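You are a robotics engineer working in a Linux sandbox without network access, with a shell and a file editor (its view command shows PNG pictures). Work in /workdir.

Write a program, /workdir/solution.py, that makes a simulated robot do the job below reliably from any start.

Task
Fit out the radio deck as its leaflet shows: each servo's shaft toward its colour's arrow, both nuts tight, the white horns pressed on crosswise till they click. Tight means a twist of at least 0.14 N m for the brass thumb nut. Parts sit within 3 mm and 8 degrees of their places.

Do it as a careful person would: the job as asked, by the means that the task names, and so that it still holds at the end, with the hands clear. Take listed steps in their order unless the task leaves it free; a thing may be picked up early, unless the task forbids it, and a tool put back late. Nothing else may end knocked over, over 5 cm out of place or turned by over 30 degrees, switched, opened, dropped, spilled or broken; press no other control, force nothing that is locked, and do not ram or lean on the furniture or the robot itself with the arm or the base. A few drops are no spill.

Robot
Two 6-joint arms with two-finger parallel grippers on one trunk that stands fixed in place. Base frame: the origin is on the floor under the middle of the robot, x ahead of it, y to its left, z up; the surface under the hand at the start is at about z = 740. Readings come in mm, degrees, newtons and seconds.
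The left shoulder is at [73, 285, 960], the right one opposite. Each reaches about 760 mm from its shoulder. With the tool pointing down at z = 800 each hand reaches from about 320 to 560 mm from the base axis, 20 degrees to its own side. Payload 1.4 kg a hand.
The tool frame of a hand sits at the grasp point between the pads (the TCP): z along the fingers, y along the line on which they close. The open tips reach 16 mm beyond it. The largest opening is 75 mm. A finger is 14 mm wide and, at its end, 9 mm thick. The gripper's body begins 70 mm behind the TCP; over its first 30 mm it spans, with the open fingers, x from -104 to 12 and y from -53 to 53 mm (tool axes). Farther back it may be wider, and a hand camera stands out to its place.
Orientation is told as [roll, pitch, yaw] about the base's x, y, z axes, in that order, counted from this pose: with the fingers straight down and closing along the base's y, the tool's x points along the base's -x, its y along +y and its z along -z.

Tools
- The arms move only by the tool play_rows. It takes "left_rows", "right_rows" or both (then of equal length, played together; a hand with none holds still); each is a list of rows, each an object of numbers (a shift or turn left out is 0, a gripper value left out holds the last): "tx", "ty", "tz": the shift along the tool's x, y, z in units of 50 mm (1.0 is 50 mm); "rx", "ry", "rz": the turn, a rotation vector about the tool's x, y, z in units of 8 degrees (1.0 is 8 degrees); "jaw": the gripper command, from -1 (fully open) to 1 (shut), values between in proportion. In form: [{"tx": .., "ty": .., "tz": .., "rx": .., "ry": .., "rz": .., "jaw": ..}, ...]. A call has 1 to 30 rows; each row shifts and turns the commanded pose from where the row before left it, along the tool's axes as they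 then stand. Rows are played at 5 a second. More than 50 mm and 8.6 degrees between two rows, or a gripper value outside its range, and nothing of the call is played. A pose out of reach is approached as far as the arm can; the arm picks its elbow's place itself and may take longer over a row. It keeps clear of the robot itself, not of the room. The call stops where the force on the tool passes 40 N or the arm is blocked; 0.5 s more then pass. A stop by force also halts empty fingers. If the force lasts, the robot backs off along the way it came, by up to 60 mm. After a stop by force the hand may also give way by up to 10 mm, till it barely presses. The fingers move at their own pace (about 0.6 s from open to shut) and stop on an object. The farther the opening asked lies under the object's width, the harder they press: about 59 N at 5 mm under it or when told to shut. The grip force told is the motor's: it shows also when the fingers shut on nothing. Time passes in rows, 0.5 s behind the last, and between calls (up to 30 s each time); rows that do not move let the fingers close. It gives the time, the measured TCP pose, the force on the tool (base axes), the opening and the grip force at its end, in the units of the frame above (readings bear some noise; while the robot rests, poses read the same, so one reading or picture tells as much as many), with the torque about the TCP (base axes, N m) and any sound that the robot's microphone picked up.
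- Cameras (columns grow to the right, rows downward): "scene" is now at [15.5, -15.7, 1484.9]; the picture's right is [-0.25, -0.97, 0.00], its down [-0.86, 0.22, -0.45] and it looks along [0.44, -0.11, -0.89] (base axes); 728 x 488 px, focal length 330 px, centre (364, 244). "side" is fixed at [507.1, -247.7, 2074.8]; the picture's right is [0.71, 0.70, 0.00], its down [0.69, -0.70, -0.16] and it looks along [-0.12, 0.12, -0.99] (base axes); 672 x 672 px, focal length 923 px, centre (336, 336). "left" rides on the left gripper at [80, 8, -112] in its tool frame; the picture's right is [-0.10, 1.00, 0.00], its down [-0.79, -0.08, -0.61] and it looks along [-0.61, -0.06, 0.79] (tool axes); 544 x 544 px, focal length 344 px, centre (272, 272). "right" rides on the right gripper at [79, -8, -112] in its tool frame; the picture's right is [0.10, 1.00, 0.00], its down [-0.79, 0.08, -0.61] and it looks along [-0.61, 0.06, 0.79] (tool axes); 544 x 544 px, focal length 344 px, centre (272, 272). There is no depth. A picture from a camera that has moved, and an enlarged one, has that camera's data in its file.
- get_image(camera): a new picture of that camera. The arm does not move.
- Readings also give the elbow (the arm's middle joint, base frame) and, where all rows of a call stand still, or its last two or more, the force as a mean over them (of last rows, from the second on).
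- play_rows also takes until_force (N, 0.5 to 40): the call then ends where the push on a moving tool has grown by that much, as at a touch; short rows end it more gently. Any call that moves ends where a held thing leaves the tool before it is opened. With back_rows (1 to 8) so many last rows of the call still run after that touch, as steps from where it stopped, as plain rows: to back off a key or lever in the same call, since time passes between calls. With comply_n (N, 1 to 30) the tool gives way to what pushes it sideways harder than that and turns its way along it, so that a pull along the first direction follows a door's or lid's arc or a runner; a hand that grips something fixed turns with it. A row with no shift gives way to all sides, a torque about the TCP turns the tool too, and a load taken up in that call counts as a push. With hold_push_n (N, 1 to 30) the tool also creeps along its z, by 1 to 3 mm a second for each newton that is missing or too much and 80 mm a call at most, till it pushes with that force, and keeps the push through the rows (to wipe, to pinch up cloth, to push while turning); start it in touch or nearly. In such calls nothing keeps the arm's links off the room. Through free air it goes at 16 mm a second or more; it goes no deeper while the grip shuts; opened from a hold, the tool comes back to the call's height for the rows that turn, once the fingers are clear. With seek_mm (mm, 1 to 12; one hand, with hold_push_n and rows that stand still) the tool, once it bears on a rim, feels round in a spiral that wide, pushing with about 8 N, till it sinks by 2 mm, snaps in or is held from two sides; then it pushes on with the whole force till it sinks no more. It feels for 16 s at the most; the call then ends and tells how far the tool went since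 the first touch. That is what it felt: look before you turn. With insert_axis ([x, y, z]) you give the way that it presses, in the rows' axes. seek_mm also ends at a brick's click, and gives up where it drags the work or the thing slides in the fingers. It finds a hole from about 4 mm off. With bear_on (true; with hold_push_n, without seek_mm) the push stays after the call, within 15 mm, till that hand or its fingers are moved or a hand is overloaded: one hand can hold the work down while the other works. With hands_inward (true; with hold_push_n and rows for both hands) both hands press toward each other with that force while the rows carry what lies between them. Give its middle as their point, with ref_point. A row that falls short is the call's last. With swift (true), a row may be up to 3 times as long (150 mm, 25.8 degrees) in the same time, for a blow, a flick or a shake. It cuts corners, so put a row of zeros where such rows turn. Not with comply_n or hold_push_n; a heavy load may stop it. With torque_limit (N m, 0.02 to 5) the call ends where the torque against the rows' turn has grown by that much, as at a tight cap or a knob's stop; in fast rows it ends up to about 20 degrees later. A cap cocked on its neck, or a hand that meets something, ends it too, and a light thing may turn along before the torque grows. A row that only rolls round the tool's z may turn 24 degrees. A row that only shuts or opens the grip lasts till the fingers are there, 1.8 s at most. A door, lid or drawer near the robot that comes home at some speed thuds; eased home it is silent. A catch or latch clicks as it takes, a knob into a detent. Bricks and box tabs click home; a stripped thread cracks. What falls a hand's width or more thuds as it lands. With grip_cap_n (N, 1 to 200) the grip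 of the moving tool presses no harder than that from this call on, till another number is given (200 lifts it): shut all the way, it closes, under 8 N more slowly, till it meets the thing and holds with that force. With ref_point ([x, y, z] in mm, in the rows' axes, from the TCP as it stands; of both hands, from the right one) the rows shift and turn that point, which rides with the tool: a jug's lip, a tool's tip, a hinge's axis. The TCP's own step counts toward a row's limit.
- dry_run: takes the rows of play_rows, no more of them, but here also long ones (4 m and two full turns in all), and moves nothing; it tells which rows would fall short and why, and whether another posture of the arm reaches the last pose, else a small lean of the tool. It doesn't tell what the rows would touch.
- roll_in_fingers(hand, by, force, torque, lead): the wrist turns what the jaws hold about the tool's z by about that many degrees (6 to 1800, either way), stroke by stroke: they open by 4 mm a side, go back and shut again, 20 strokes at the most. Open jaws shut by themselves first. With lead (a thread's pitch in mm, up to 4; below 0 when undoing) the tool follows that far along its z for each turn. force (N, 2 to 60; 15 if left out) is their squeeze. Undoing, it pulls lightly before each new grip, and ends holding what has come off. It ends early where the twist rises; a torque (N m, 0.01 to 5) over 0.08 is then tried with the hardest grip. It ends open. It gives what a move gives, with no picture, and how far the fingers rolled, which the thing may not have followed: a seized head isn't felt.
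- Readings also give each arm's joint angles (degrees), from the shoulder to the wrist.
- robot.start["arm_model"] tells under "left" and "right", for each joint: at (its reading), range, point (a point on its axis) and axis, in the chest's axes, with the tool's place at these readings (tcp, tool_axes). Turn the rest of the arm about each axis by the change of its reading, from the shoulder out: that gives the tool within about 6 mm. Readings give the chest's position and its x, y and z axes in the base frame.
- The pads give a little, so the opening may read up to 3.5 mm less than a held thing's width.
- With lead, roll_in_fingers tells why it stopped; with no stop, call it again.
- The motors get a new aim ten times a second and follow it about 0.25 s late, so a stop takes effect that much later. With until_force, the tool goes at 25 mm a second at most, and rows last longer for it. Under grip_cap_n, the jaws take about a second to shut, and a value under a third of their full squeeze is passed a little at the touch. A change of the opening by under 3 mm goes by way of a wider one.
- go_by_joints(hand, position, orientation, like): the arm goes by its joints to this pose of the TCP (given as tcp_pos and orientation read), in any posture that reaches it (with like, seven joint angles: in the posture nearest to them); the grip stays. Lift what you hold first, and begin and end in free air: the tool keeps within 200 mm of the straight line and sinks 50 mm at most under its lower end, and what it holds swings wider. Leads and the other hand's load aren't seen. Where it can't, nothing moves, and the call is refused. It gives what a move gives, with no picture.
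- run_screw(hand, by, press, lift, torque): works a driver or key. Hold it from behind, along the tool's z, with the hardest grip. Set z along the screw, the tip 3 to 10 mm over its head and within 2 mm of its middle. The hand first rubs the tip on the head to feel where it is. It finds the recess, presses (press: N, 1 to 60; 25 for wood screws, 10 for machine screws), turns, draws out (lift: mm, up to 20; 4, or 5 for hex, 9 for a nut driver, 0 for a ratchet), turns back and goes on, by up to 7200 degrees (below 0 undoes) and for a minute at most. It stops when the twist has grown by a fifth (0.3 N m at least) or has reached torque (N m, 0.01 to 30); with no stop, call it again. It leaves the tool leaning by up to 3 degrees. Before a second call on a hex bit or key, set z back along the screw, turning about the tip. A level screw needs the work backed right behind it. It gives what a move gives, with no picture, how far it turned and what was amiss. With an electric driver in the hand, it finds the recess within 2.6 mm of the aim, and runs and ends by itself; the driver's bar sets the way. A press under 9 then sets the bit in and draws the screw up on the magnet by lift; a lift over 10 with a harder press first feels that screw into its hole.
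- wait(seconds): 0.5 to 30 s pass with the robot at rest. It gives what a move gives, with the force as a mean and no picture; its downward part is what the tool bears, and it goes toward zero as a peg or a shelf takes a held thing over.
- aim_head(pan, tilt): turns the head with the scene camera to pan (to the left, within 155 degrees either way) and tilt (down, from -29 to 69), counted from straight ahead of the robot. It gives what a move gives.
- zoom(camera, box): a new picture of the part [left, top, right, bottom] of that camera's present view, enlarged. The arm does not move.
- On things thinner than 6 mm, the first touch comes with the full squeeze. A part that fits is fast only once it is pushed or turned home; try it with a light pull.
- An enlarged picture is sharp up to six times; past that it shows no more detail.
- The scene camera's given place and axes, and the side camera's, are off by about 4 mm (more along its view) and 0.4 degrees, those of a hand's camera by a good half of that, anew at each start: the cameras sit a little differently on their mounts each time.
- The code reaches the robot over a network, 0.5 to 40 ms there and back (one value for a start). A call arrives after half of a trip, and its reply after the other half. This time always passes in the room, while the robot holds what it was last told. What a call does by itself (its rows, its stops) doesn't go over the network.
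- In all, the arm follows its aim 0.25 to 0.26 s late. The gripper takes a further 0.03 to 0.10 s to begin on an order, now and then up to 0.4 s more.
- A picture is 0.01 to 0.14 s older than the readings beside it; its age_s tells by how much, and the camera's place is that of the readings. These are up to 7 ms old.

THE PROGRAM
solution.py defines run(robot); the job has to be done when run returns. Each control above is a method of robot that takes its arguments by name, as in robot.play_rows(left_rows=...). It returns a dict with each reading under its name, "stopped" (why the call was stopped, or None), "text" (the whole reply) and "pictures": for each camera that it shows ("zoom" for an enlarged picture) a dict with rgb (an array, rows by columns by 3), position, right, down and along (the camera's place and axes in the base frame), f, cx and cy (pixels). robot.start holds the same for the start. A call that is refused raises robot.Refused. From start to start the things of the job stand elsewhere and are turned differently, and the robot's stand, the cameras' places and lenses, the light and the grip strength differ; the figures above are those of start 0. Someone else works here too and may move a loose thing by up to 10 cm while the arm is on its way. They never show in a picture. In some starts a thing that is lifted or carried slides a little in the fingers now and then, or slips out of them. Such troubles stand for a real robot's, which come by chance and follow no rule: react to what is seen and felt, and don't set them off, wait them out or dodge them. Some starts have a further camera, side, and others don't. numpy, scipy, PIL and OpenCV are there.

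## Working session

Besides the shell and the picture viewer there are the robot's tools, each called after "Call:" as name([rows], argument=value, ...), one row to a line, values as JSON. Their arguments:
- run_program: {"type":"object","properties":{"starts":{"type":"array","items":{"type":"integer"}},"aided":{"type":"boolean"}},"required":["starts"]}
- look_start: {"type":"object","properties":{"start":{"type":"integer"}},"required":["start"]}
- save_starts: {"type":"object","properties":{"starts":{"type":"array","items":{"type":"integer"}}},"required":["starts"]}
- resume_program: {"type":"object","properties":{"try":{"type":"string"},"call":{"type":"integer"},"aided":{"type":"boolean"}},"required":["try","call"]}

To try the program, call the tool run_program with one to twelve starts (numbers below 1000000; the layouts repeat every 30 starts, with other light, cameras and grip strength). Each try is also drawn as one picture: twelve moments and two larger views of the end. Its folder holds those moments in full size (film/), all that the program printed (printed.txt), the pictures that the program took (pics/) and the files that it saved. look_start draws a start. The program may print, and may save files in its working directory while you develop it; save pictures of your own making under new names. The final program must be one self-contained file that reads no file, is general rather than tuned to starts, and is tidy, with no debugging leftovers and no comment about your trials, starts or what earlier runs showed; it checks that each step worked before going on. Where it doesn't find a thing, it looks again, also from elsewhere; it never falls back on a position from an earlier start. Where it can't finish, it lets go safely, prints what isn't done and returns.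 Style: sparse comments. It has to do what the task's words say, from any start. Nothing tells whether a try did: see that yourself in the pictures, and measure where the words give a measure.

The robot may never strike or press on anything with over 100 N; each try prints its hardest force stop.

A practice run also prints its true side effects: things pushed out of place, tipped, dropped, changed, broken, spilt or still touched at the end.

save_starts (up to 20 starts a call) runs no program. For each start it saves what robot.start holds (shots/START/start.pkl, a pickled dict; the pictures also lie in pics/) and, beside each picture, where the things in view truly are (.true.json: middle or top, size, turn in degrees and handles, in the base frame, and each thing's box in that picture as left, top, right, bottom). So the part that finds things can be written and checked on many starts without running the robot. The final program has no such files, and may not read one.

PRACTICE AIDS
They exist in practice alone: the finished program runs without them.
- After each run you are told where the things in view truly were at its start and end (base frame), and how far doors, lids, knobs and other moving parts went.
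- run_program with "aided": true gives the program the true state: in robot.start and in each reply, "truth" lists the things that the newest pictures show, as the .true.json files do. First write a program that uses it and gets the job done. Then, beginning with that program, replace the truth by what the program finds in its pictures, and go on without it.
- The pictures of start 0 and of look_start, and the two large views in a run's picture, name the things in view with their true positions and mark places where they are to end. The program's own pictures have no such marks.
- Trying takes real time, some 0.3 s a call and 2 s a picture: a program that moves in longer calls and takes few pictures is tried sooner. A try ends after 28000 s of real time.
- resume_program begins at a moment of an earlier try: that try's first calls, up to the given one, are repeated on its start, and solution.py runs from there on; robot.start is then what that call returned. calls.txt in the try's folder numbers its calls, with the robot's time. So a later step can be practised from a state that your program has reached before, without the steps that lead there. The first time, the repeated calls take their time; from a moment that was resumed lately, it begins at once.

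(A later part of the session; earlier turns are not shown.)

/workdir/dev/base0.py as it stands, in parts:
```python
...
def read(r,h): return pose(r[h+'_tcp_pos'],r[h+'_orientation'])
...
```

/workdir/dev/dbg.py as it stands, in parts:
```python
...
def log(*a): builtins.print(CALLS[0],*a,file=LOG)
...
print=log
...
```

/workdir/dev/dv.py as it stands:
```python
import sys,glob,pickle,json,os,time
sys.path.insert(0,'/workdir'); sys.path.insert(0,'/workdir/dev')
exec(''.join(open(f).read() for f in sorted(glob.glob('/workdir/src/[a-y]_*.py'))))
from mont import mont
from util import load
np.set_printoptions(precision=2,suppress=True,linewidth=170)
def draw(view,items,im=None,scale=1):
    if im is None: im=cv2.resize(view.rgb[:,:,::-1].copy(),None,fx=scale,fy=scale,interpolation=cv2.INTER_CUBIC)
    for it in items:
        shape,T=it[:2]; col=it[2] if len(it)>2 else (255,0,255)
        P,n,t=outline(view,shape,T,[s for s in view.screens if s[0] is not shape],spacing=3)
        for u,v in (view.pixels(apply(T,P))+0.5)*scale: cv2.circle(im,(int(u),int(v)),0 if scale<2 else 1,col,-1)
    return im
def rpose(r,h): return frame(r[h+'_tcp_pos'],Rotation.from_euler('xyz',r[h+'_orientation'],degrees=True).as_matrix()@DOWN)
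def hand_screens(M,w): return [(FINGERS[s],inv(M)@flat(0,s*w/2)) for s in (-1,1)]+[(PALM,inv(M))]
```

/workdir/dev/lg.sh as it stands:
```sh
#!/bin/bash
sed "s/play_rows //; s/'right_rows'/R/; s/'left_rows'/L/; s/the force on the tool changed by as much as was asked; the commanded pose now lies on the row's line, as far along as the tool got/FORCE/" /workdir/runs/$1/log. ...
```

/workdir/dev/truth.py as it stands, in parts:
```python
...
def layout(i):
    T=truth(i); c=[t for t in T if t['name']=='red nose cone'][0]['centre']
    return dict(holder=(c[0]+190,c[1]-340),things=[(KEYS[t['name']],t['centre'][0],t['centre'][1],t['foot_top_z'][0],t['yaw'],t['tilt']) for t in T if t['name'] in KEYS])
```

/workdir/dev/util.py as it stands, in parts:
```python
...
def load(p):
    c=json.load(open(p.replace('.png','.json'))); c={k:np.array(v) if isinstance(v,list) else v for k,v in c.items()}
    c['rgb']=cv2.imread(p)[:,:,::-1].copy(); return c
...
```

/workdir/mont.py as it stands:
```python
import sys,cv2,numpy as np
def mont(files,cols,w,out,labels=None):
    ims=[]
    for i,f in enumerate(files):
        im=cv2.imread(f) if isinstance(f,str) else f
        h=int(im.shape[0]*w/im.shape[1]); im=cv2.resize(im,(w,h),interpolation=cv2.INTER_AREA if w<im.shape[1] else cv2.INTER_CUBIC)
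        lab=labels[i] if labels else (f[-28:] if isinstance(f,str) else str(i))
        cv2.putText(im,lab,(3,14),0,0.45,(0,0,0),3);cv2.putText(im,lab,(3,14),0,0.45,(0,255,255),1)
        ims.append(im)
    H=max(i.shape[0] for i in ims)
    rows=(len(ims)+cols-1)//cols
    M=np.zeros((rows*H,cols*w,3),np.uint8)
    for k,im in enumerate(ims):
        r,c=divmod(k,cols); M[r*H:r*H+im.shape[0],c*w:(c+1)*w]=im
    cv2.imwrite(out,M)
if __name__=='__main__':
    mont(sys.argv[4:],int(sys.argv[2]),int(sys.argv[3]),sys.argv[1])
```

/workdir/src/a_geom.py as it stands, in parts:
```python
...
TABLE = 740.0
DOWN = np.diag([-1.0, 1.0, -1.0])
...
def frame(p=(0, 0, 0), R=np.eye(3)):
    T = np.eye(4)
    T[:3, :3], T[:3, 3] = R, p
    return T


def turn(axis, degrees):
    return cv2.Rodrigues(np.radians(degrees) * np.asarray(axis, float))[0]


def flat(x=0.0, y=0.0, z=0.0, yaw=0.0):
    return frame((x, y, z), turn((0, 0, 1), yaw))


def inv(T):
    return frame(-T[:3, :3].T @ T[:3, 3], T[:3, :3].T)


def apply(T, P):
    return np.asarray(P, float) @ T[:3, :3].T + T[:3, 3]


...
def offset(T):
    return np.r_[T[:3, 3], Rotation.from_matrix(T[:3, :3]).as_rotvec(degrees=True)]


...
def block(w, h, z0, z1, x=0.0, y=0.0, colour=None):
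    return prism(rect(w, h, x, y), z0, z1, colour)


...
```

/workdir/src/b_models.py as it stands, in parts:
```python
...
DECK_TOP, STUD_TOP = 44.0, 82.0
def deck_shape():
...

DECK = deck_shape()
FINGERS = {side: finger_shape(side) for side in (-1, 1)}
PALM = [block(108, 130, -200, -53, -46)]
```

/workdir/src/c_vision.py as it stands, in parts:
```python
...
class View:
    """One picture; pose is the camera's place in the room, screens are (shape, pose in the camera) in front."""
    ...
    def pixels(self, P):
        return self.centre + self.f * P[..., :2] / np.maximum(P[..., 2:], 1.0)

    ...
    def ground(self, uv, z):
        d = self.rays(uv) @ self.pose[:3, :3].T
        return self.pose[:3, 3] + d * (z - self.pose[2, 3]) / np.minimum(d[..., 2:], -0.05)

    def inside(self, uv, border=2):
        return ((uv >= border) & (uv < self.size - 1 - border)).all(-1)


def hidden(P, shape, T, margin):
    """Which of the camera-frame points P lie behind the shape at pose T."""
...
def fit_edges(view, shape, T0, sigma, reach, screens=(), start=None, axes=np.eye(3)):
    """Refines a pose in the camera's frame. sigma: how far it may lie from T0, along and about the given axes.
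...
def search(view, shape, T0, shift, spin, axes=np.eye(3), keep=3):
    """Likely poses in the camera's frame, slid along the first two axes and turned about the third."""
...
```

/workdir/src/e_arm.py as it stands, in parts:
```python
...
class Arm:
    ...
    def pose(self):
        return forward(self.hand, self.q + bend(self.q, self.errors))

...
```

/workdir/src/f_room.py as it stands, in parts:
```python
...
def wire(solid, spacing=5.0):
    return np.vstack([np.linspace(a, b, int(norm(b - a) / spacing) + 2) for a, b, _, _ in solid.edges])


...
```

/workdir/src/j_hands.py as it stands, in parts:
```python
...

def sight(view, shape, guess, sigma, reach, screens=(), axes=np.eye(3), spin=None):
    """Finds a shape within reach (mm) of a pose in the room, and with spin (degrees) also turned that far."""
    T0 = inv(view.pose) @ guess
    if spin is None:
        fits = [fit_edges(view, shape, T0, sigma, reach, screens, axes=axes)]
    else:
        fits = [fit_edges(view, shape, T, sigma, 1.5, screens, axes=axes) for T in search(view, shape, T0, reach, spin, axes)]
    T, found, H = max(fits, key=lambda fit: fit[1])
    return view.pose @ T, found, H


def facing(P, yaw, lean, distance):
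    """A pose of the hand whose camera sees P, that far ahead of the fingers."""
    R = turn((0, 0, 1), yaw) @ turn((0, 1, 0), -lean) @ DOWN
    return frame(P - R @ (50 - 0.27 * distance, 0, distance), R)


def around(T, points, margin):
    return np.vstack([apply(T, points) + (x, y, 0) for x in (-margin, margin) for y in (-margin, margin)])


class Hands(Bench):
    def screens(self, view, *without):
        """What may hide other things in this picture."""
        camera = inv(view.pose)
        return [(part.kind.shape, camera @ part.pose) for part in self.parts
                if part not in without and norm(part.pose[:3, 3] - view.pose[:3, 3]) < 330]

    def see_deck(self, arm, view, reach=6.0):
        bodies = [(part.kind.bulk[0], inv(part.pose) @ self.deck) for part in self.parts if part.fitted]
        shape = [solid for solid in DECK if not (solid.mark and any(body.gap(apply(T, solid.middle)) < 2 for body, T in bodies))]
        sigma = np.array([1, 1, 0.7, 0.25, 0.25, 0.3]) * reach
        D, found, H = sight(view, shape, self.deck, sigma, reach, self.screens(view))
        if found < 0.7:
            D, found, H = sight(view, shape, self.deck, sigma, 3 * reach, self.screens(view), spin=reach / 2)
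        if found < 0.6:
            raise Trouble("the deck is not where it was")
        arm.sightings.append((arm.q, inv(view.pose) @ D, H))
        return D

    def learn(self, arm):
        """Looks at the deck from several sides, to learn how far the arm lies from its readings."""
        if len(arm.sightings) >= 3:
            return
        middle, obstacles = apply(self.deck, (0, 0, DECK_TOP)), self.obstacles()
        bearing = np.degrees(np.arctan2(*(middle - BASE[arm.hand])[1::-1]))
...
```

```bash
cd /workdir; dev/lg.sh 018_start39 600 | sed -n '/==== strap/,/==== nut/p' | grep -v "sight deck" | cut -c1-200 | head -50;  python mont.py tmp/m.png 4 400 $(dev/lg.sh 018_start39 | sed -n '/==== strap/,/==== nut/p' | awk '/sight strap/{printf "runs/018_start39/dbg/%03d.jpg\n",$1}' | uniq | head -8)
```

```text
66 ==== strap 0.363424858514524 16 0
68   sight strap 0.70 [-0.8  2.9  0.6 -1.5 -1.   0.5]
70   sight strap 0.77 [-1.   0.4  1.2 -1.5  0.   0.1]
74   at [ 0.1 -0.2  1.4 -0.   0.5  0.1]
77   sight strap 0.95 [ 0.1  0.8 -1.9  2.3  0.5 -0.6]
77   held 14.8 [ 0.1  0.8 -1.9  2.3  0.5 -0.6]
79   sight strap 0.92 [-0.   0.1 -0.5  0.5  0.  -0. ]
79   miss [ 0.4  3.3  7.3  1.7 -0.  -0.2]
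83   sight strap 0.85 [-0.   0.1 -0.1  0.  -0.   0. ]
83   miss [-0.6 -0.3 -1.1  0.1 -0.1  0.3]
83     enter [-0.6 -0.3 16.9  0.1 -0.1  0.3] [-1.   0.1  0.2] [1.5 1.6 2.2]
84     enter [-0.6 -0.  16.  -0.  -0.2  0.3] [-1.6 -0.6  0.2] [1.2 1.4 1.9]
85     enter [-0.8  0.1 15.6 -0.2  0.  -0. ] [-4.  -1.3  0.1] [0.9 1.  1.1]
86     enter [-1.2 -0.2 15.7 -0.2  0.   0.1] [-0.8 -1.   0.1] [0.9 0.3 1. ]
87     enter [-1.5 -0.5 15.7  0.  -0.1  0.2] [ 0.7  0.4 -1.2] [ 1.1 -0.6  1. ]
88     enter [-1.1 -0.2 15.6 -0.1  0.   0.1] [-0.3  0.5  0.5] [ 1.  -0.8  1.1]
89     enter [-0.3 -1.5 14.7 -0.2 -0.1  0.2] [ 1.5  0.8 -1.6] [ 2.2 -0.7  2. ]
90     enter [-0.4 -0.1 14.5 -0.1  0.  -0. ] [0.2 0.5 0.5] [ 1.5 -0.7  1. ]
91     enter [-0.5  0.8 14.   0.   0.1 -0. ] [-1.  -0.2 -0.9] [ 0.6 -0.8  0.3]
92     enter [-0.2  0.1 12.5  0.   0.1 -0. ] [-0.4  0.   0.7] [ 0.9 -0.7  0.6]
93     enter [-0.5  0.1 11.4  0.   0.1  0.1] [-0.4  0.7  0.5] [ 0.8 -1.   0.5]
94     enter [ 0.2  0.2 10.3  0.1  0.2 -0. ] [ 0.3 -0.3  1. ] [ 0.7 -0.5  0.5]
95 rel [-0.7 -0.1 -0.6  0.1  0.2  0.1] [0.5 0.7 3.2]
98 ==== nut 0.02154000209747197 21.4 0
```

View /workdir/tmp/m.png

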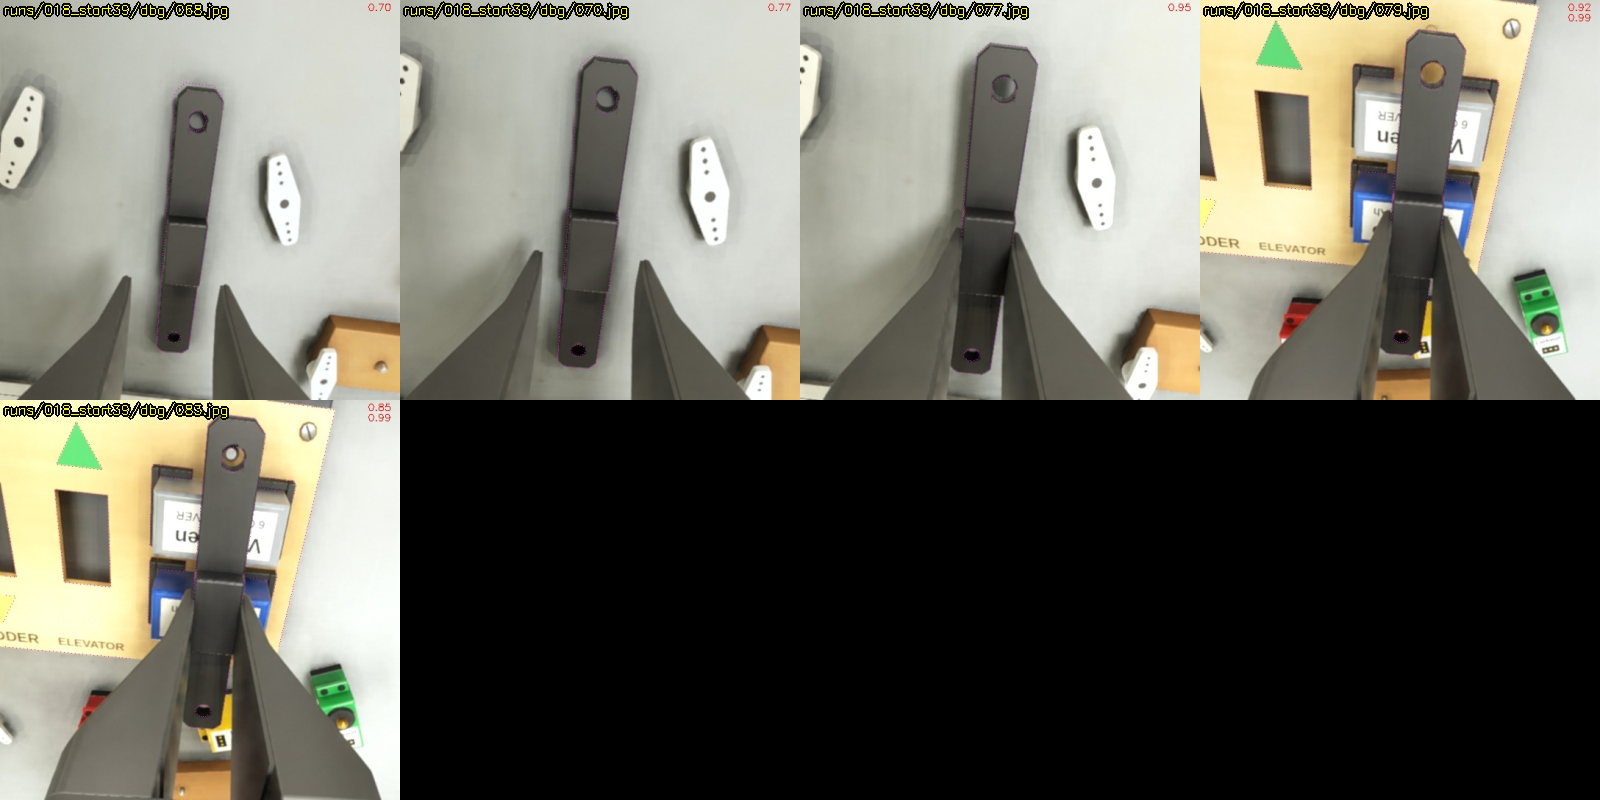

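```bash
cd /workdir; dev/lg.sh 018_start39 600 | sed -n '/^98 ==== nut/,$p' | grep -v "sight\|enter \[" | grep "nut\|stopped\|heard\|miss" | sed "s/, / /g" | cut -c1-330 | head -50;  python mont.py tmp/m.png 5 360 $(dev/lg.sh 018_start39 | sed -n '/^98 ==== nut/,$p' | awk '/sight nut/{printf "runs/018_start39/dbg/%03d.jpg\n",$1}' | uniq | sed -n '4,18p')
```

```text
98 ==== nut 0.02154000209747197 21.4 0
112   miss [ 0.2 -1.3  5.8 -0.4 -1.   0.1]
145 nut 0.9626556016597511 [-1.  -0.4  4.6  0.4 -0.4  0.3] rel [  1.    0.5   6.3  -0.1  -0.2 114.9]
153 nut 0.9465020576131687 [-0.6 -0.2  4.2  0.5 -0.6  0.3] rel [  1.    0.5   5.7  -0.2  -0.3 114.9]
161 nut 0.9753086419753086 [-1.1 -0.2  3.5  0.3 -0.4  0.3] rel [  0.6   0.6   4.4  -0.1  -0.2 115.2]
169 nut 0.9588477366255144 [-1.5 -0.3  3.3  0.4 -0.4  0.3] rel [  0.8   0.5   3.8  -0.4  -0.2 115.3]
177 nut 0.975 [-2.4 -0.7  2.6  0.4 -0.4  0.3] rel [  0.3   0.5   3.9  -0.3  -0.3 115.2]
185 nut 0.9835390946502057 [-1.  -0.2  2.2  0.4 -0.3  0.3] rel [  0.9   0.7   3.    0.1  -0.1 115. ]
193 nut 0.9670781893004116 [-1.8 -0.5  1.5  0.3 -0.3  0.3] rel [  1.3   0.5   1.7  -0.4  -0.2 115. ]
201 nut 0.9456066945606695 [-1.6 -0.3  1.2  0.4 -0.3  0.3] rel [  0.6   2.    2.2  -0.3  -0.3 115.1]
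209 nut 0.9462809917355371 [-1.4 -0.4  0.5  0.3 -0.2  0.3] rel [  0.9   1.5   1.3   0.1  -0.2 114.8]
217 nut 0.9497907949790795 [-2.2 -0.7  0.2  0.5 -0.3  0.3] rel [  1.1   1.3   1.8  -0.1  -0.4 115.1]
225 nut 0.9205020920502092 [-1.7 -0.5 -0.4  0.4 -0.1  0.4] rel [  0.3   2.2   1.6   0.1  -0.1 115. ]
233 nut 0.9539748953974896 [-1.3 -0.6 -1.1  0.3 -0.2  0.3] rel [  0.6   1.    1.3  -0.    0.  114.9]
241 nut 0.9789915966386554 [-2.1 -0.2 -0.7  0.7 -0.2  0.2] rel [  1.2   1.8   1.3  -0.   -0.5 114.9]
243     {R: 30 'torque_limit': 0.2} [245.3 -119.3 836.3] [2.2 4.3 95.0] F [0.5 0.0 -1.1] T [-0.06 -0.02 0.03] w 0.1 0.1 stopped in row 11 (right hand): the held thing left the tool; the commanded pose is now the measured one
273 ==== nut 0.013885444196758629 21.4 0
286   miss [-0.5  2.9  5.   0.   0.7  0.2]
290   miss [-0.7 -0.  -1.9 -0.9  1.  -0.1]
300 nut 0.941908713692946 [-0.1  1.   4.8  0.2  0.4  0.1] rel [ -0.2   0.4   5.5   0.2   0.1 109.6]
307 nut 0.941908713692946 [-0.1  0.9  4.1  0.5  0.6  0.1] rel [  0.1  -0.5   4.9   0.2  -0.1 109.8]
314 nut 0.9285714285714286 [-0.3  1.8  3.9  0.4  0.5  0.1] rel [  0.5  -0.1   4.2   0.2   0.2 109.7]
322 nut 0.9156118143459916 [-0.3  2.   3.5  0.4  0.4  0.1] rel [  0.1  -0.3   4.    0.2  -0.1 109.7]
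329 nut 0.9152542372881356 [-0.9  1.8  3.   0.1  0.4  0.2] rel [  0.8   0.3   3.7   0.2  -0.1 109.9]
337 nut 0.9152542372881356 [0.  1.3 2.5 0.5 0.4 0.1] rel [  0.9  -1.7   3.2   0.1  -0.  109.8]
345 nut 0.9152542372881356 [-0.4  1.9  2.4  0.4  0.3  0. ] rel [  0.2  -1.6   3.    0.2  -0.1 110. ]
353 nut 0.8983050847457628 [-0.3  2.1  1.4  0.3  0.3 -0. ] rel [  0.4  -1.1   1.5   0.2  -0.2 109.9]
361 nut 0.9071729957805907 [-0.4  1.7  1.1  0.5  0.4  0.1] rel [  1.   -0.5   1.7  -0.   -0.  110.1]
369 nut 0.9570815450643777 [-0.5  1.7  1.   0.5  0.5 -0.1] rel [  1.6  -1.    1.7   0.2  -0.1 110. ]
371     {R: 30 'torque_limit': 0.2} [339.8 -122.3 835.4] [1.7 -1.2 84.4] F [0.3 1.3 0.4] T [-0.01 -0.11 -0.06] w 20.6 57.7 stopped in row 10 (right hand): the torque grew by the amount asked; the commanded pose is now the measured one
```

View /workdir/tmp/m.png

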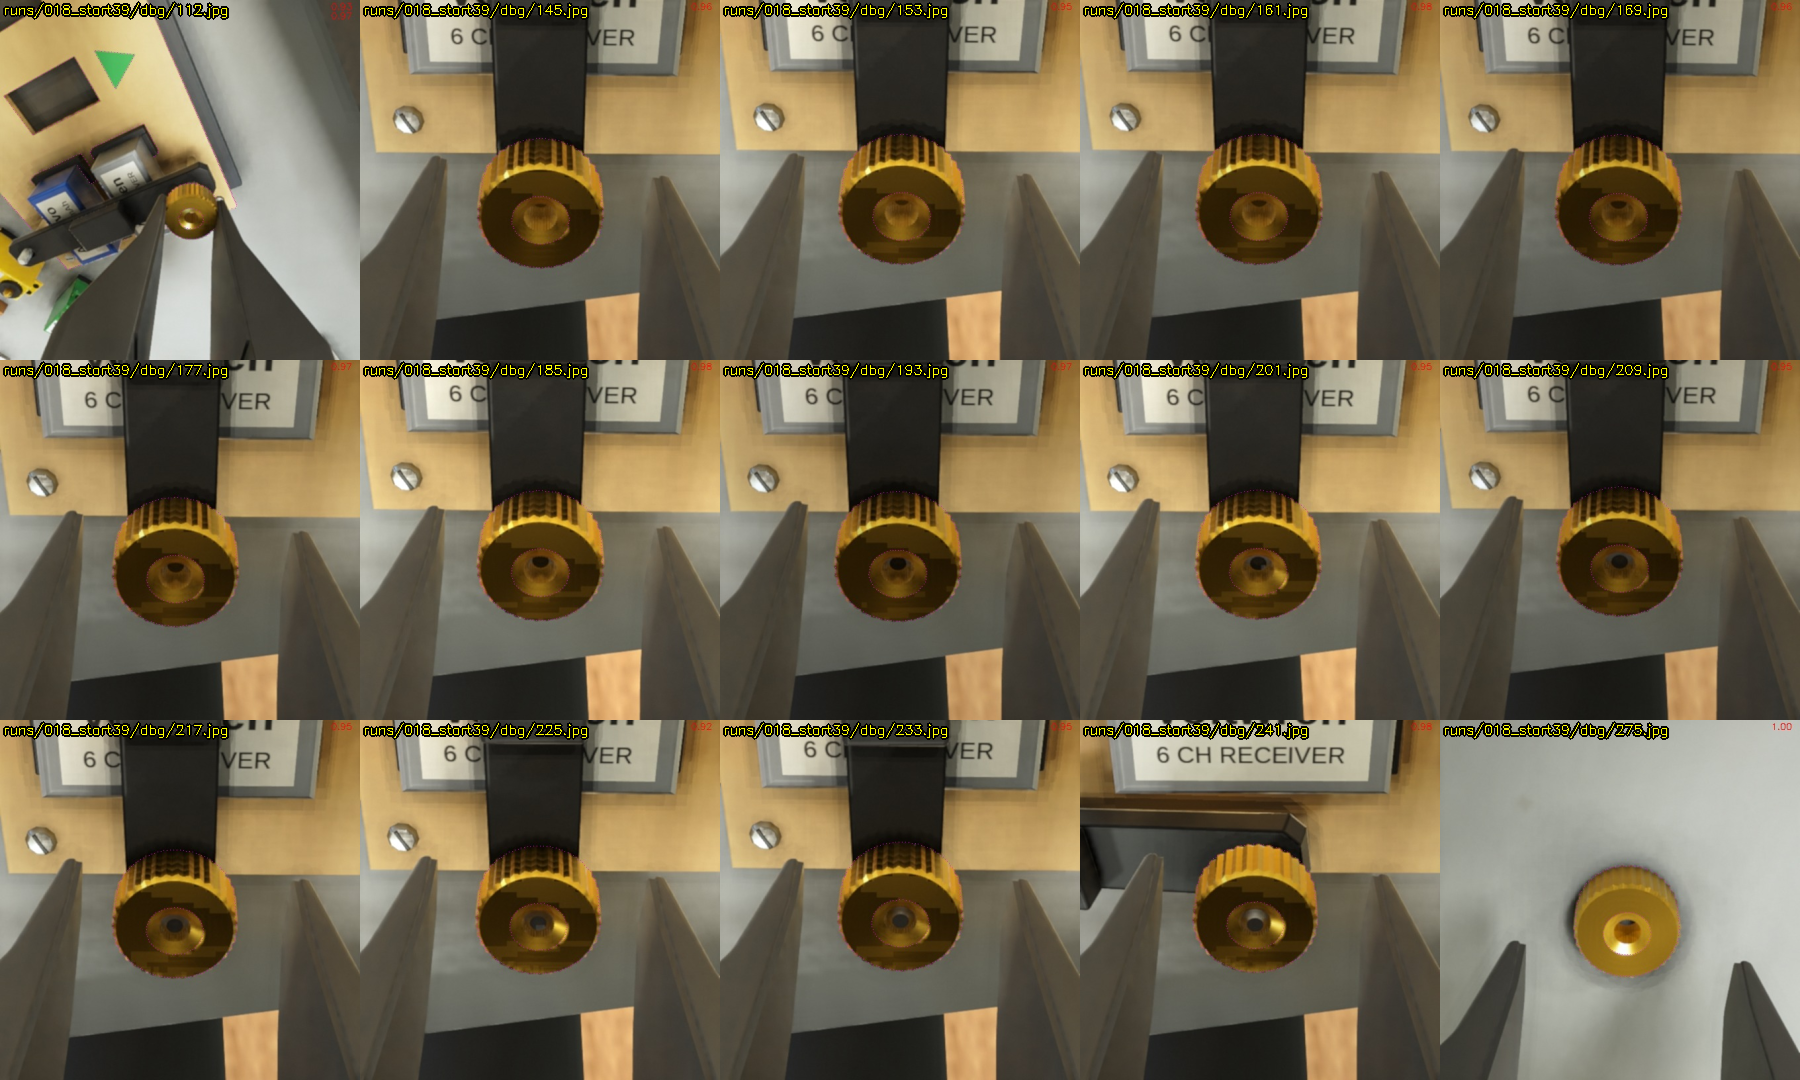

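```bash
cd /workdir; for s in 39 9; do dev/lg.sh 018_start$s 600 | sed -n '/==== nut/,$p' | grep "stopped\|heard\|LAG\|{R: 1}\|====" | sed "s/, / /g" | awk '/LAG/{printf "lag%.1f ",$3;next} /R: 1}/{match($0,/T \[[^]]*\]/); split(substr($0,RSTART+3,RLENGTH-4),t," "); printf "T%s ",t[3]; if($0~/heard/) print; next} {print ""; print}' | cut -c1-600; done; dev/lg.sh 018_start9 | grep "nut 0" | grep -v sight | awk '{printf "%s ", $0 ~ /\[/ ? substr($0,index($0,"["),18) : ""}'
```

```text
98 ==== nut 0.02154000209747197 21.4 0

243     {R: 30 'torque_limit': 0.2} [245.3 -119.3 836.3] [2.2 4.3 95.0] F [0.5 0.0 -1.1] T [-0.06 -0.02 0.03] w 0.1 0.1 stopped in row 11 (right hand): the held thing left the tool; the commanded pose is now the measured one
T0.04 lag0.7 T0.01 lag0.9 T0.01 lag0.7 T0.03 lag0.5 T0.0 lag0.9 T0.04 lag0.7 T0.04 lag0.7 T0.02 lag0.5 T-0.01 lag0.8 T0.01 lag0.7 T0.06 lag0.6 T-0.01 lag1.0 T0.04 lag0.8 T0.03 lag0.6 T0.05 lag0.4 T0.01 lag0.9 T0.05 lag0.6 T0.0 lag1.0 T0.04 lag0.9 T0.0 lag0.8 T0.03 lag0.6 T-0.01 lag0.6 T-0.02 lag0.9 T0.02 lag0.7 
273 ==== nut 0.013885444196758629 21.4 0

371     {R: 30 'torque_limit': 0.2} [339.8 -122.3 835.4] [1.7 -1.2 84.4] F [0.3 1.3 0.4] T [-0.01 -0.11 -0.06] w 20.6 57.7 stopped in row 10 (right hand): the torque grew by the amount asked; the commanded pose is now the measured one
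T0.19 lag1.1 T0.33 lag2.2 T0.53 lag3.5 T0.45 lag3.6 T0.42 lag3.6 T0.45 lag3.4 T0.39 lag3.0 T0.31 lag2.8 T0.32 lag2.4 T0.28 lag2.1 T0.26 lag1.9 T0.25 lag1.6 T0.16 lag1.3 T0.15 lag1.3 T0.18 lag1.4 T0.19 lag1.6 T0.27 lag1.8 T0.38 lag2.6 T0.42 lag3.4 T0.52 lag3.8 T0.58 lag4.3 T0.64 lag4.6 T0.63 lag4.8 T0.64 lag4.5 

115 ==== nut 0.4159010324348945 21.4 0
T0.03 lag0.5 T0.04 lag0.5 T0.02 lag0.7 T0.02 lag0.7 T0.04 lag0.7 T0.03 lag0.2 T0.07 lag0.3 T-0.03 lag0.3 T0.01 lag0.3 T0.02 lag0.2 T0.0 lag0.5 T0.03 lag0.4 T0.0 lag0.4 T-0.04 lag0.2 T0.02 lag0.3 T0.01 lag0.5 T-0.05 lag0.2 T0.01 lag0.3 T0.02 lag0.3 T0.03 lag0.4 T0.02 lag0.4 T0.01 lag0.6 T-0.01 lag0.6 T0.06 lag0.3 
280 ==== nut 0.3199543178060074 21.4 0

366     {R: 30 'torque_limit': 0.2} [339.4 -119.9 833.5] [0.9 0.7 62.2] F [1.4 2.3 1.8] T [-0.07 -0.02 -0.15] w 19.9 57.8 stopped in row 13 (right hand): the torque grew by the amount asked; the commanded pose is now the measured one
T0.13 lag1.2 T0.26 lag1.8 T0.34 lag3.1 T0.43 lag3.7 T0.55 lag4.3 T0.61 lag4.5 T0.64 lag5.1 T0.59 lag4.8 T0.54 lag4.5 T0.6 lag4.4 T0.53 lag4.3 T0.45 lag3.9 T0.42 lag3.5 T0.36 lag3.5 T0.34 lag3.3 T0.31 lag2.8 T0.29 lag2.6 T0.24 lag2.1 T0.2 lag2.1 T0.17 lag1.8 T0.12 lag1.5 T0.15 lag1.3 T0.15 lag1.5 T0.17 lag2.0 
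 [-0.7 -0.8  5.   0 [-0.5 -1.   4.3  0 [-0.6 -0.7  3.8  0 [-0.6 -0.7  3.6  0 [-0.6 -0.7  2.7  0 [-0.5 -0.7  1.9 -0 [-0.6 -0.8  1.5  0 [-0.4 -0.8  1.2  0 [-0.5 -0.6  0.5 -0 [-0.7 -0.8 -0.1  0 [-0.7 -0.8 -0.6 -0 [-0.6 -0.9 -1.1  0 [-0.5 -0.7 -1.7  0 [-0.4 -0.7 -1.7  0  [ 0.4 -0.   5.6 -0 [0.2 0.5 4.7 0.  0 [-0.3  0.3  4.6 -0 [-0.4  0.5  4.1 -0 [-0.6  0.6  3.6 -0 [-1.   0.8  3.4  0 [-1.2  0.7  2.9 -0 [-0.8  0.5  2.1  0 [-0.4  0.4  1.4  0 [-0.8  0.7  1.4  0 
```

```bash
cd /workdir
dev/lg.sh 018_start39 200 | sed -n '/^112 /,/^139 /p' | grep -v "sight\|{R" | cut -c1-110;  for s in 9 39; do awk '/====/{printf "\n%s %s:",$3,$4} /enter \[/{printf "."} /miss/{printf "m"}' runs/018_start$s/log.txt; done
```

```text
112   miss [ 0.2 -1.3  5.8 -0.4 -1.   0.1]
112     enter [ 0.2 -1.3 17.8 -0.4 -1.   0.1] [0.2 0.4 0.2] [ 0.1 -0.7 -3.1]
113     enter [ 0.8 -0.6 15.3 -0.1 -0.9  0.2] [-0.3 -1.3 -0.5] [-0.1 -0.1 -2.4]
114     enter [ 0.9 -1.4 11.9  0.  -0.6  0.1] [-1.3 -0.7 -0.1] [ 0.7  0.9 -1. ]
115     enter [ 1.1 -1.  11.3 -0.1 -0.6  0.1] [-0.6 -0.1  0. ] [ 0.8  1.6 -1.6]
116     enter [ 0.5  0.1 11.1  0.1 -0.3  0.1] [-0.3  1.2 -0.4] [ 0.2  1.4 -1.4]
117     enter [ 0.3  0.9 10.9  0.   0.2 -0. ] [-0.5  1.  -0.1] [-0.6  1.3 -2.3]
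118     enter [-0.1  0.8 10.9  0.1  0.1  0.1] [-0.2 -0.5  0.5] [-0.9  1.  -2.4]
119     enter [-0.6  0.1 10.7  0.2  0.1  0.2] [2.3 2.  0. ] [-0.5  0.7 -2.2]
120     enter [ 0.4  0.3 10.5  0.1  0.1  0.1] [-0.1  0.2 -0.1] [-0.9  1.3 -3.1]
121     enter [ 0.  -0.5  8.8  0.  -0.1  0.2] [-0.8 -1.7 -0.2] [-0.3  1.4 -2.7]
122     enter [ 0.7 -0.7  7.3 -0.3 -0.1 -0.1] [-1.  -0.8 -0.1] [-0.1  2.1 -2.4]
123     enter [-0.1 -1.2  7.1 -0.3 -0.1 -0.1] [-0.8  0.2  0.4] [ 0.7  2.  -3.4]
124     enter [ 0.2  1.1  6.4  0.2  0.  -0.2] [0.3 0.9 2.4] [-0.8  1.8 -3.8]
125     enter [-0.7  0.1  6.1  0.1  0.1 -0.1] [-0.4  1.8  0.5] [-0.2  1.2 -4.8]
127     enter [ 1.2 -1.8 12.1  0.  -0.4  0.1] [ 0.1 -0.1 -1.8] [1.2 1.8 0.9]
128     enter [ 1.1  0.1 12.5  0.2 -0.2 -0. ] [-1.1  0.5 -0.5] [ 0.2  2.  -0.6]
129     enter [ 0.5  0.3 12.3  0.3 -0.1  0.1] [-0.3 -0.2 -0.1] [ 0.   1.9 -1.6]
130     enter [ 0.2  0.3 12.1  0.2  0.1 -0. ] [-0.5 -0.9 -0.6] [-0.2  2.  -2.6]
131     enter [-0.7  0.7 10.9  0.2  0.1  0.1] [-1.3  0.4  0.1] [-0.4  1.1 -2.7]
132     enter [ 0.2 -0.7  9.8 -0.3 -0.1  0.2] [-2.1 -2.3 -0.1] [ 0.3  2.  -1.6]
133     enter [-0.9  0.2  9.8  0.  -0.1  0.2] [ 2.9  2.5 -1.5] [ 0.1  0.9 -1.6]
134     enter [-0.4  0.4  9.4 -0.   0.   0.1] [ 0.5 -0.2 -0.8] [-0.2  0.9 -1.2]
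135     enter [-0.2  0.5  8.7 -0.   0.   0.1] [1.6 0.3 0.1] [-0.5  0.8 -1.7]
136     enter [-0.4  0.5  8.6  0.1  0.1 -0.2] [0.3 0.2 0.3] [-0.6  0.6 -2.8]
137     enter [ 0.1  0.8  7.8  0.2  0.1 -0.2] [ 0.6  1.6 -0.1] [-1.2  0.8 -3.1]
138     enter [-0.3  0.2  6.8  0.2  0.1 -0.2] [-1.   0.7  0.3] [-0.9  0.6 -3.3]
139     enter [-0.3 -0.4  5.  -0.1  0.1 -0.1] [-2.3 -1.5 -0.9] [-0.4  0.6 -2.8]

receiver 0.8832725982941506:mm...............
battery 2.4469482703018817:m............
strap 0.36292916717267165:mm...................
nut 0.4159010324348945:m............
nut 0.3199543178060074:m.........
receiver 0.8832725982941506:m.............
battery 2.4473998501245724:m...........
strap 0.363424858514524:mm............
nut 0.02154000209747197:m...........................
nut 0.013885444196758629:mm......
```

```bash
cd /workdir; cat > src/i_find.py <<'EOF'


# ---------------------------------------------------------------- finding things

def sight(view, shape, guess, sigma, reach, screens=(), axes=np.eye(3), spin=None):
    """Finds a shape within reach (mm) of a pose in the room, and with spin (degrees) also turned that far."""
    T0 = inv(view.pose) @ guess
    if spin is None:
        fits = [fit_edges(view, shape, T0, sigma, reach, screens, axes=axes)]
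    else:
        fits = [fit_edges(view, shape, T, sigma, max(1.5, reach / 8), screens, axes=axes)
                for T in search(view, shape, T0, reach, spin, axes)]
    T, found, H = max(fits, key=lambda fit: fit[1])
    return view.pose @ T, found, H


def covered(view, screens, margin):
    """The pixels behind these shapes, or within margin (px) of them."""
    mask = np.zeros(view.rgb.shape[:2], np.uint8)
    for shape, T in screens:
        for solid in shape:
            P = apply(T, solid.points)
            if P[:, 2].max() > 20:
                P = apply(T, wire(solid, 20))
                cv2.fillConvexPoly(mask, cv2.convexHull(view.pixels(P[P[:, 2] > 15]).astype(np.int32)), 1)
    return cv2.dilate(mask, np.ones((2 * margin + 1,) * 2)) > 0


def colour_masks(view):
    """Which pixels have which colour, judged against the grey table."""
    L = np.log(view.smooth ** 2 / 255 + 8)
    light = L.mean(-1)
    plain = (np.ptp(L, axis=-1) < 0.4) & (light > np.percentile(light, 35))
    r, g, b = np.moveaxis(L - np.median(L[plain] if plain.any() else L, axis=0), -1, 0)
    warm, sunny = r - g, g - b
    light -= cv2.medianBlur((light * 40).astype(np.uint8), 61) / 40
    pale = np.hypot(warm, sunny) < 0.3
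    return {"red": (warm > 0.6) & (np.abs(sunny) < 0.5 * warm), "green": (warm < -0.4) & (sunny > 0),
            "blue": (sunny < -0.45) & (warm < 0.1), "yellow": (sunny > 0.6) & (np.abs(warm) < 0.5 * sunny),
            "wood": (sunny > 0.25) & (warm > 0) & (warm < 0.6 * sunny), "brown": (sunny > 0.25) & (warm > 0.5 * sunny),
            "black": pale & (light < -0.55), "white": pale & (light > 0.09)}


def blobs(mask, size, least, most):
    """The middles of patches about size pixels across, the fullest first."""
    share = cv2.GaussianBlur(mask.astype(np.float32), (0, 0), size / 3)
    peaks = (share >= cv2.dilate(share, np.ones((int(size * 0.7) | 1,) * 2))) & (share > least)
    v, u = np.nonzero(peaks)
    return np.c_[u, v][np.argsort(-share[v, u])[:most]]
EOF
python - <<'EOF'
p='/workdir/src/j_hands.py'; s=open(p).read()
i=s.index("def sight("); j=s.index("def facing(")
open(p,'w').write(s[:i]+s[j:])
EOF
cat > dev/t19.py <<'EOF'
from dv import *
ims=[]
C={'red':(0,0,255),'green':(0,200,0),'blue':(255,0,0),'wood':(150,200,230),'yellow':(0,255,255),'brown':(0,100,200),'black':(0,0,0),'white':(255,255,255)}
for i in (5,9,12,13,17,20,28,26):
    S=pickle.load(open(f'/workdir/shots/{i}/start.pkl','rb')); v=View(S['pictures']['right'])
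    M=colour_masks(v); im=np.full_like(v.rgb,128)
    for k,c in C.items(): im[M[k]]=c
    mount=inv(rpose(S,'right'))@v.told
    im[covered(v,hand_screens(mount,75),4)]=(160,128,160)
    ims.append(np.vstack([v.rgb[:400,:,::-1],im[:400]]))
cv2.imwrite('/workdir/tmp/m.png',cv2.resize(np.vstack([np.hstack(ims[:4]),np.hstack(ims[4:])]),None,fx=.85,fy=.85,interpolation=cv2.INTER_AREA))
EOF
cd dev; python t19.py
```

```text
(no output)
```

View /workdir/tmp/m.png

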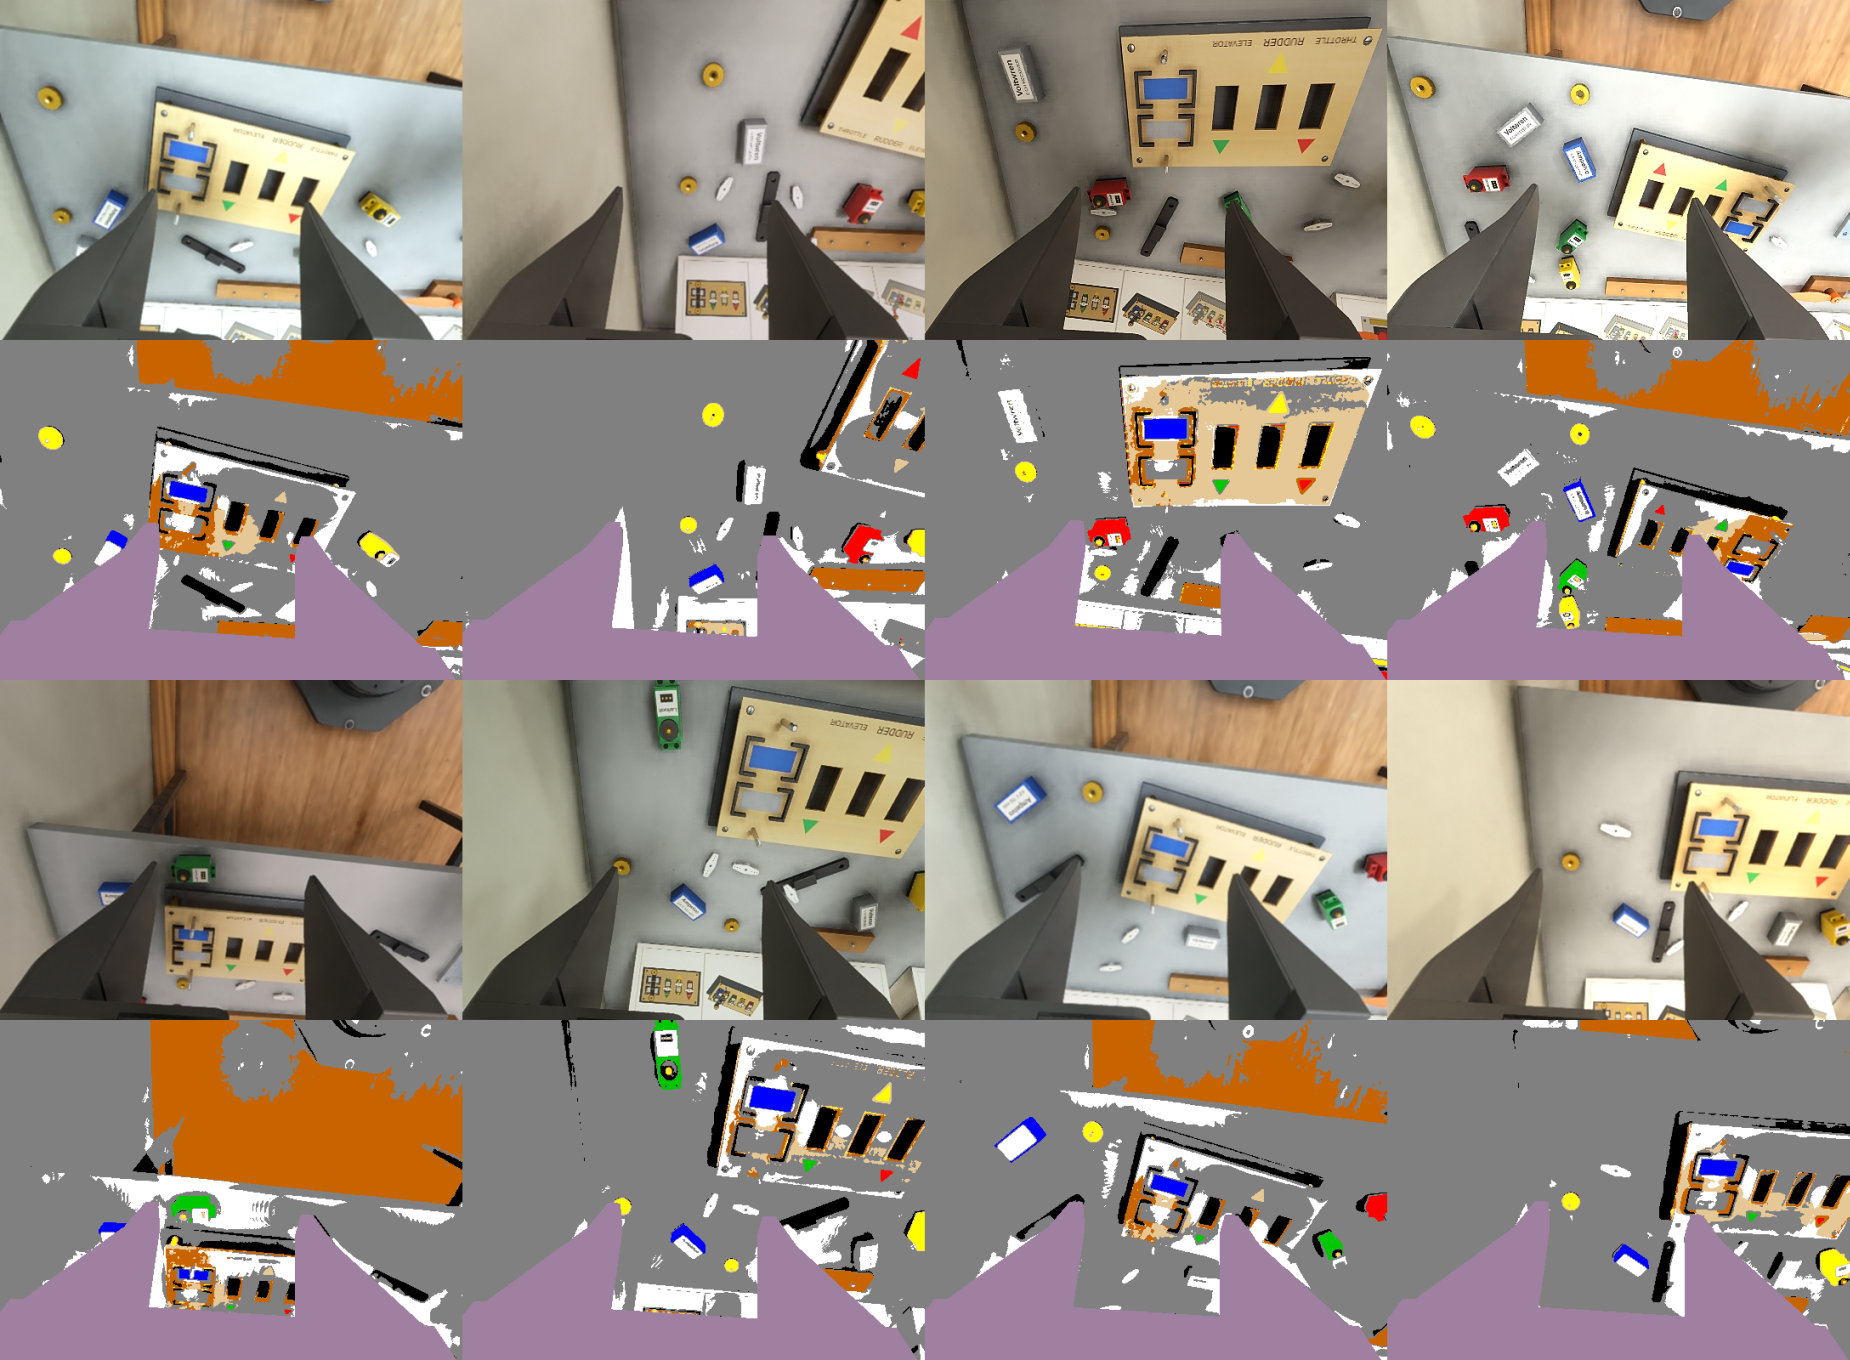

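```bash
cd /workdir; python - <<'EOF'
p='src/i_find.py'; s=open(p).read()
i=s.index("def colour_masks("); j=s.index("def blobs(")
s=s[:i]+'''def colour_masks(view):
    """Which pixels have which colour, judged against the grey table."""
    L = np.log(view.smooth ** 2 / 255 + 8)
    light = L.mean(-1)
    plain = (np.ptp(L, axis=-1) <= np.median(np.ptp(L, axis=-1))) | (light == light.max())
    r, g, b = np.moveaxis(L - np.median(L[plain], axis=0), -1, 0)
    warm, sunny = r - g, g - b
    above_usual = light - cv2.medianBlur((light * 40).astype(np.uint8), 61) / 40
    narrow = cv2.morphologyEx(light, cv2.MORPH_TOPHAT, np.ones((31, 31)))
    pale = np.hypot(warm, sunny) < 0.25
    return {"red": (warm > 0.5) & (np.abs(sunny) < 0.5 * warm), "green": (warm < -0.35) & (sunny > 0),
            "blue": (sunny < -0.35) & (warm < 0.1), "yellow": (sunny > 0.55) & (np.abs(warm) < 0.5 * sunny),
            "wood": (sunny > 0.13) & (warm > 0.1 * sunny) & (warm < 0.75 * sunny),
            "brown": (sunny > 0.2) & (warm > 0.5 * sunny), "black": pale & (above_usual < -0.5),
            "white": pale & (above_usual > 0.08) & (narrow > 0.11)}


'''+s[j:]+'''

def facing(P, yaw, lean, distance):
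    """A pose of the hand whose camera sees P, that far ahead of the fingers."""
    R = turn((0, 0, 1), yaw) @ turn((0, 1, 0), -lean) @ DOWN
    return frame(P - R @ (50 - 0.27 * distance, 0, distance), R)


def around(T, points, margin):
    return np.vstack([apply(T, points) + (x, y, 0) for x in (-margin, margin) for y in (-margin, margin)])


def in_sight(view, points, border=3):
    """The share of these points that the picture shows."""
    P = apply(inv(view.pose), points)
    seen = view.inside(view.pixels(P), border) & (P[:, 2] > 0)
    for shape, T in view.screens:
        seen &= ~hidden(P, shape, T, 1.0)
    return seen.mean()


def find_large(view, shape, colour, z, size, guess, spin):
    """Looks for a large thing all over a picture from an arm that may be some degrees off."""
    mask = colour_masks(view)[colour] & ~covered(view, view.screens, 4)
    best = None, 0.0, None
    for uv in blobs(mask, size * view.f / (view.pose[2, 3] - z), 0.25, 4):
        P = frame((*view.ground(uv, z)[:2], TABLE), guess[:3, :3])
        T, found, H = sight(view, shape, P, (10, 10, 12, 3, 3, 5), 60, spin=spin)
        if found > best[1] and in_sight(view, apply(T, wire(shape[1]))) > 0.6:
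            best = T, found, H
        if best[1] > 0.88:
            break
    return best if best[1] > 0.72 else None
'''
open(p,'w').write(s)
p='src/j_hands.py'; s=open(p).read()
i=s.index("def facing("); j=s.index("class Hands")
open(p,'w').write(s[:i]+s[j:])
p='src/b_models.py'; s=open(p).read()
s=s.replace("DECK = deck_shape()\n","DECK = deck_shape()\nHOLDER = [block(4, 4, 12, 17), block(36, 170, 0, 12, colour=\"wood\")]\n")
open(p,'w').write(s)
EOF
cat > dev/t20.py <<'EOF'
from dv import *
from truth import layout
for i in range(30):
    S=pickle.load(open(f'/workdir/shots/{i}/start.pkl','rb')); v=View(S['pictures']['right'])
    v.screens=hand_screens(inv(rpose(S,'right'))@v.told,75); L=layout(i); d=[t for t in L['things'] if t[0]=='deck'][0]; D=flat(*d[1:5])
    t=time.time(); r=find_large(v,DECK,'wood',TABLE+DECK_TOP,150,frame(),180); t=time.time()-t
    s='%d vis %.2f t %.1f '%(i,in_sight(v,apply(D,wire(DECK[1]))),t)
    if r:
        s+='%.2f %s'%(r[1],offset(inv(D)@r[0]).round(0)); v.pose=D@inv(r[0])@v.pose
        Hh=flat(*L['holder'],740); h=find_large(v,HOLDER,'brown',TABLE+12,50,frame(),6)
        s+=' holder vis %.2f '%in_sight(v,apply(Hh,wire(HOLDER[1])))+('%.2f %s'%(h[1],offset(inv(Hh)@h[0]).round(0)) if h else '')
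    print(s)
EOF
cd dev; python t20.py
```

```text
0 vis 0.66 t 6.9 0.86 [10. -9.  4. -0. -1. -3.] holder vis 0.45 
1 vis 0.68 t 6.1 0.93 [ -4. -30.  -2.  -5.   0.   3.] holder vis 0.64 0.96 [ 4.  4. -7.  0.  2.  1.]
2 vis 0.95 t 10.3 0.93 [-11.  -4.   0.   0.   2.   3.] holder vis 0.28 
3 vis 0.92 t 9.2 0.96 [ 5. -6. -2. -1. -1.  1.] holder vis 0.54 
4 vis 0.86 t 10.7 0.89 [ 8.  6.  1.  1. -2.  2.] holder vis 0.12 
5 vis 0.85 t 12.9 0.96 [10.  2. -2. -0. -2. -2.] holder vis 0.56 
6 vis 0.86 t 10.0 0.95 [10. -4. -9. -1. -1. -0.] holder vis 0.57 
7 vis 0.96 t 8.8 0.98 [ -8. -10.   3.  -1.   2.   2.] holder vis 0.49 
8 vis 0.95 t 4.5 0.99 [ 14. -33.  -3.  -4.  -2.   5.] holder vis 0.79 0.96 [ 2. -1. -4.  0.  4.  0.]
9 vis 0.40 t 3.9 
10 vis 0.92 t 11.2 0.98 [-8.  9.  8.  2.  2. -1.] holder vis 0.48 
11 vis 0.38 t 5.9 
12 vis 1.00 t 9.5 0.99 [-14.  -6.   4.  -2.   4.  -2.] holder vis 0.41 
13 vis 0.87 t 0.2 
14 vis 0.35 t 6.6 
15 vis 0.39 t 3.8 
16 vis 0.96 t 10.8 0.98 [ 6. 16. -2.  3. -1.  1.] holder vis 0.29 0.87 [-363. -166.   50.   -1.   -0.   -0.]
17 vis 0.71 t 8.6 
18 vis 0.93 t 10.5 0.98 [-5. -2.  3. -1.  1.  0.] holder vis 0.56 
19 vis 0.69 t 0.3 
20 vis 0.80 t 6.6 0.98 [ 1. -5.  1. -2. -0. -2.] holder vis 0.39 
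21 vis 0.98 t 10.6 0.96 [ 4.  1.  0. -2. -0. -3.] holder vis 0.31 
22 vis 0.87 t 10.6 0.86 [ -4. -12.  -1.   0.  -1.  -4.] holder vis 0.64 0.93 [ 7.  3. -5.  1.  1.  1.]
23 vis 0.40 t 4.0 
24 vis 0.97 t 10.7 0.96 [-14.  16.  13.   3.   4.  -1.] holder vis 0.19 0.80 [-362. -252.   21.    1.   -0.   -0.]
25 vis 0.76 t 0.2 
26 vis 0.70 t 4.0 
27 vis 0.92 t 7.0 0.83 [ 9. 11.  4.  2. -0. -1.] holder vis 0.05 0.84 [-356.   -3.  -17.   -0.   -4.   -1.]
28 vis 0.87 t 8.1 0.93 [-7. -1.  4.  1.  2. -0.] holder vis 0.11 
29 vis 0.88 t 7.8 0.99 [-13.  11.   5.   3.   3.   1.] holder vis 0.33 
```

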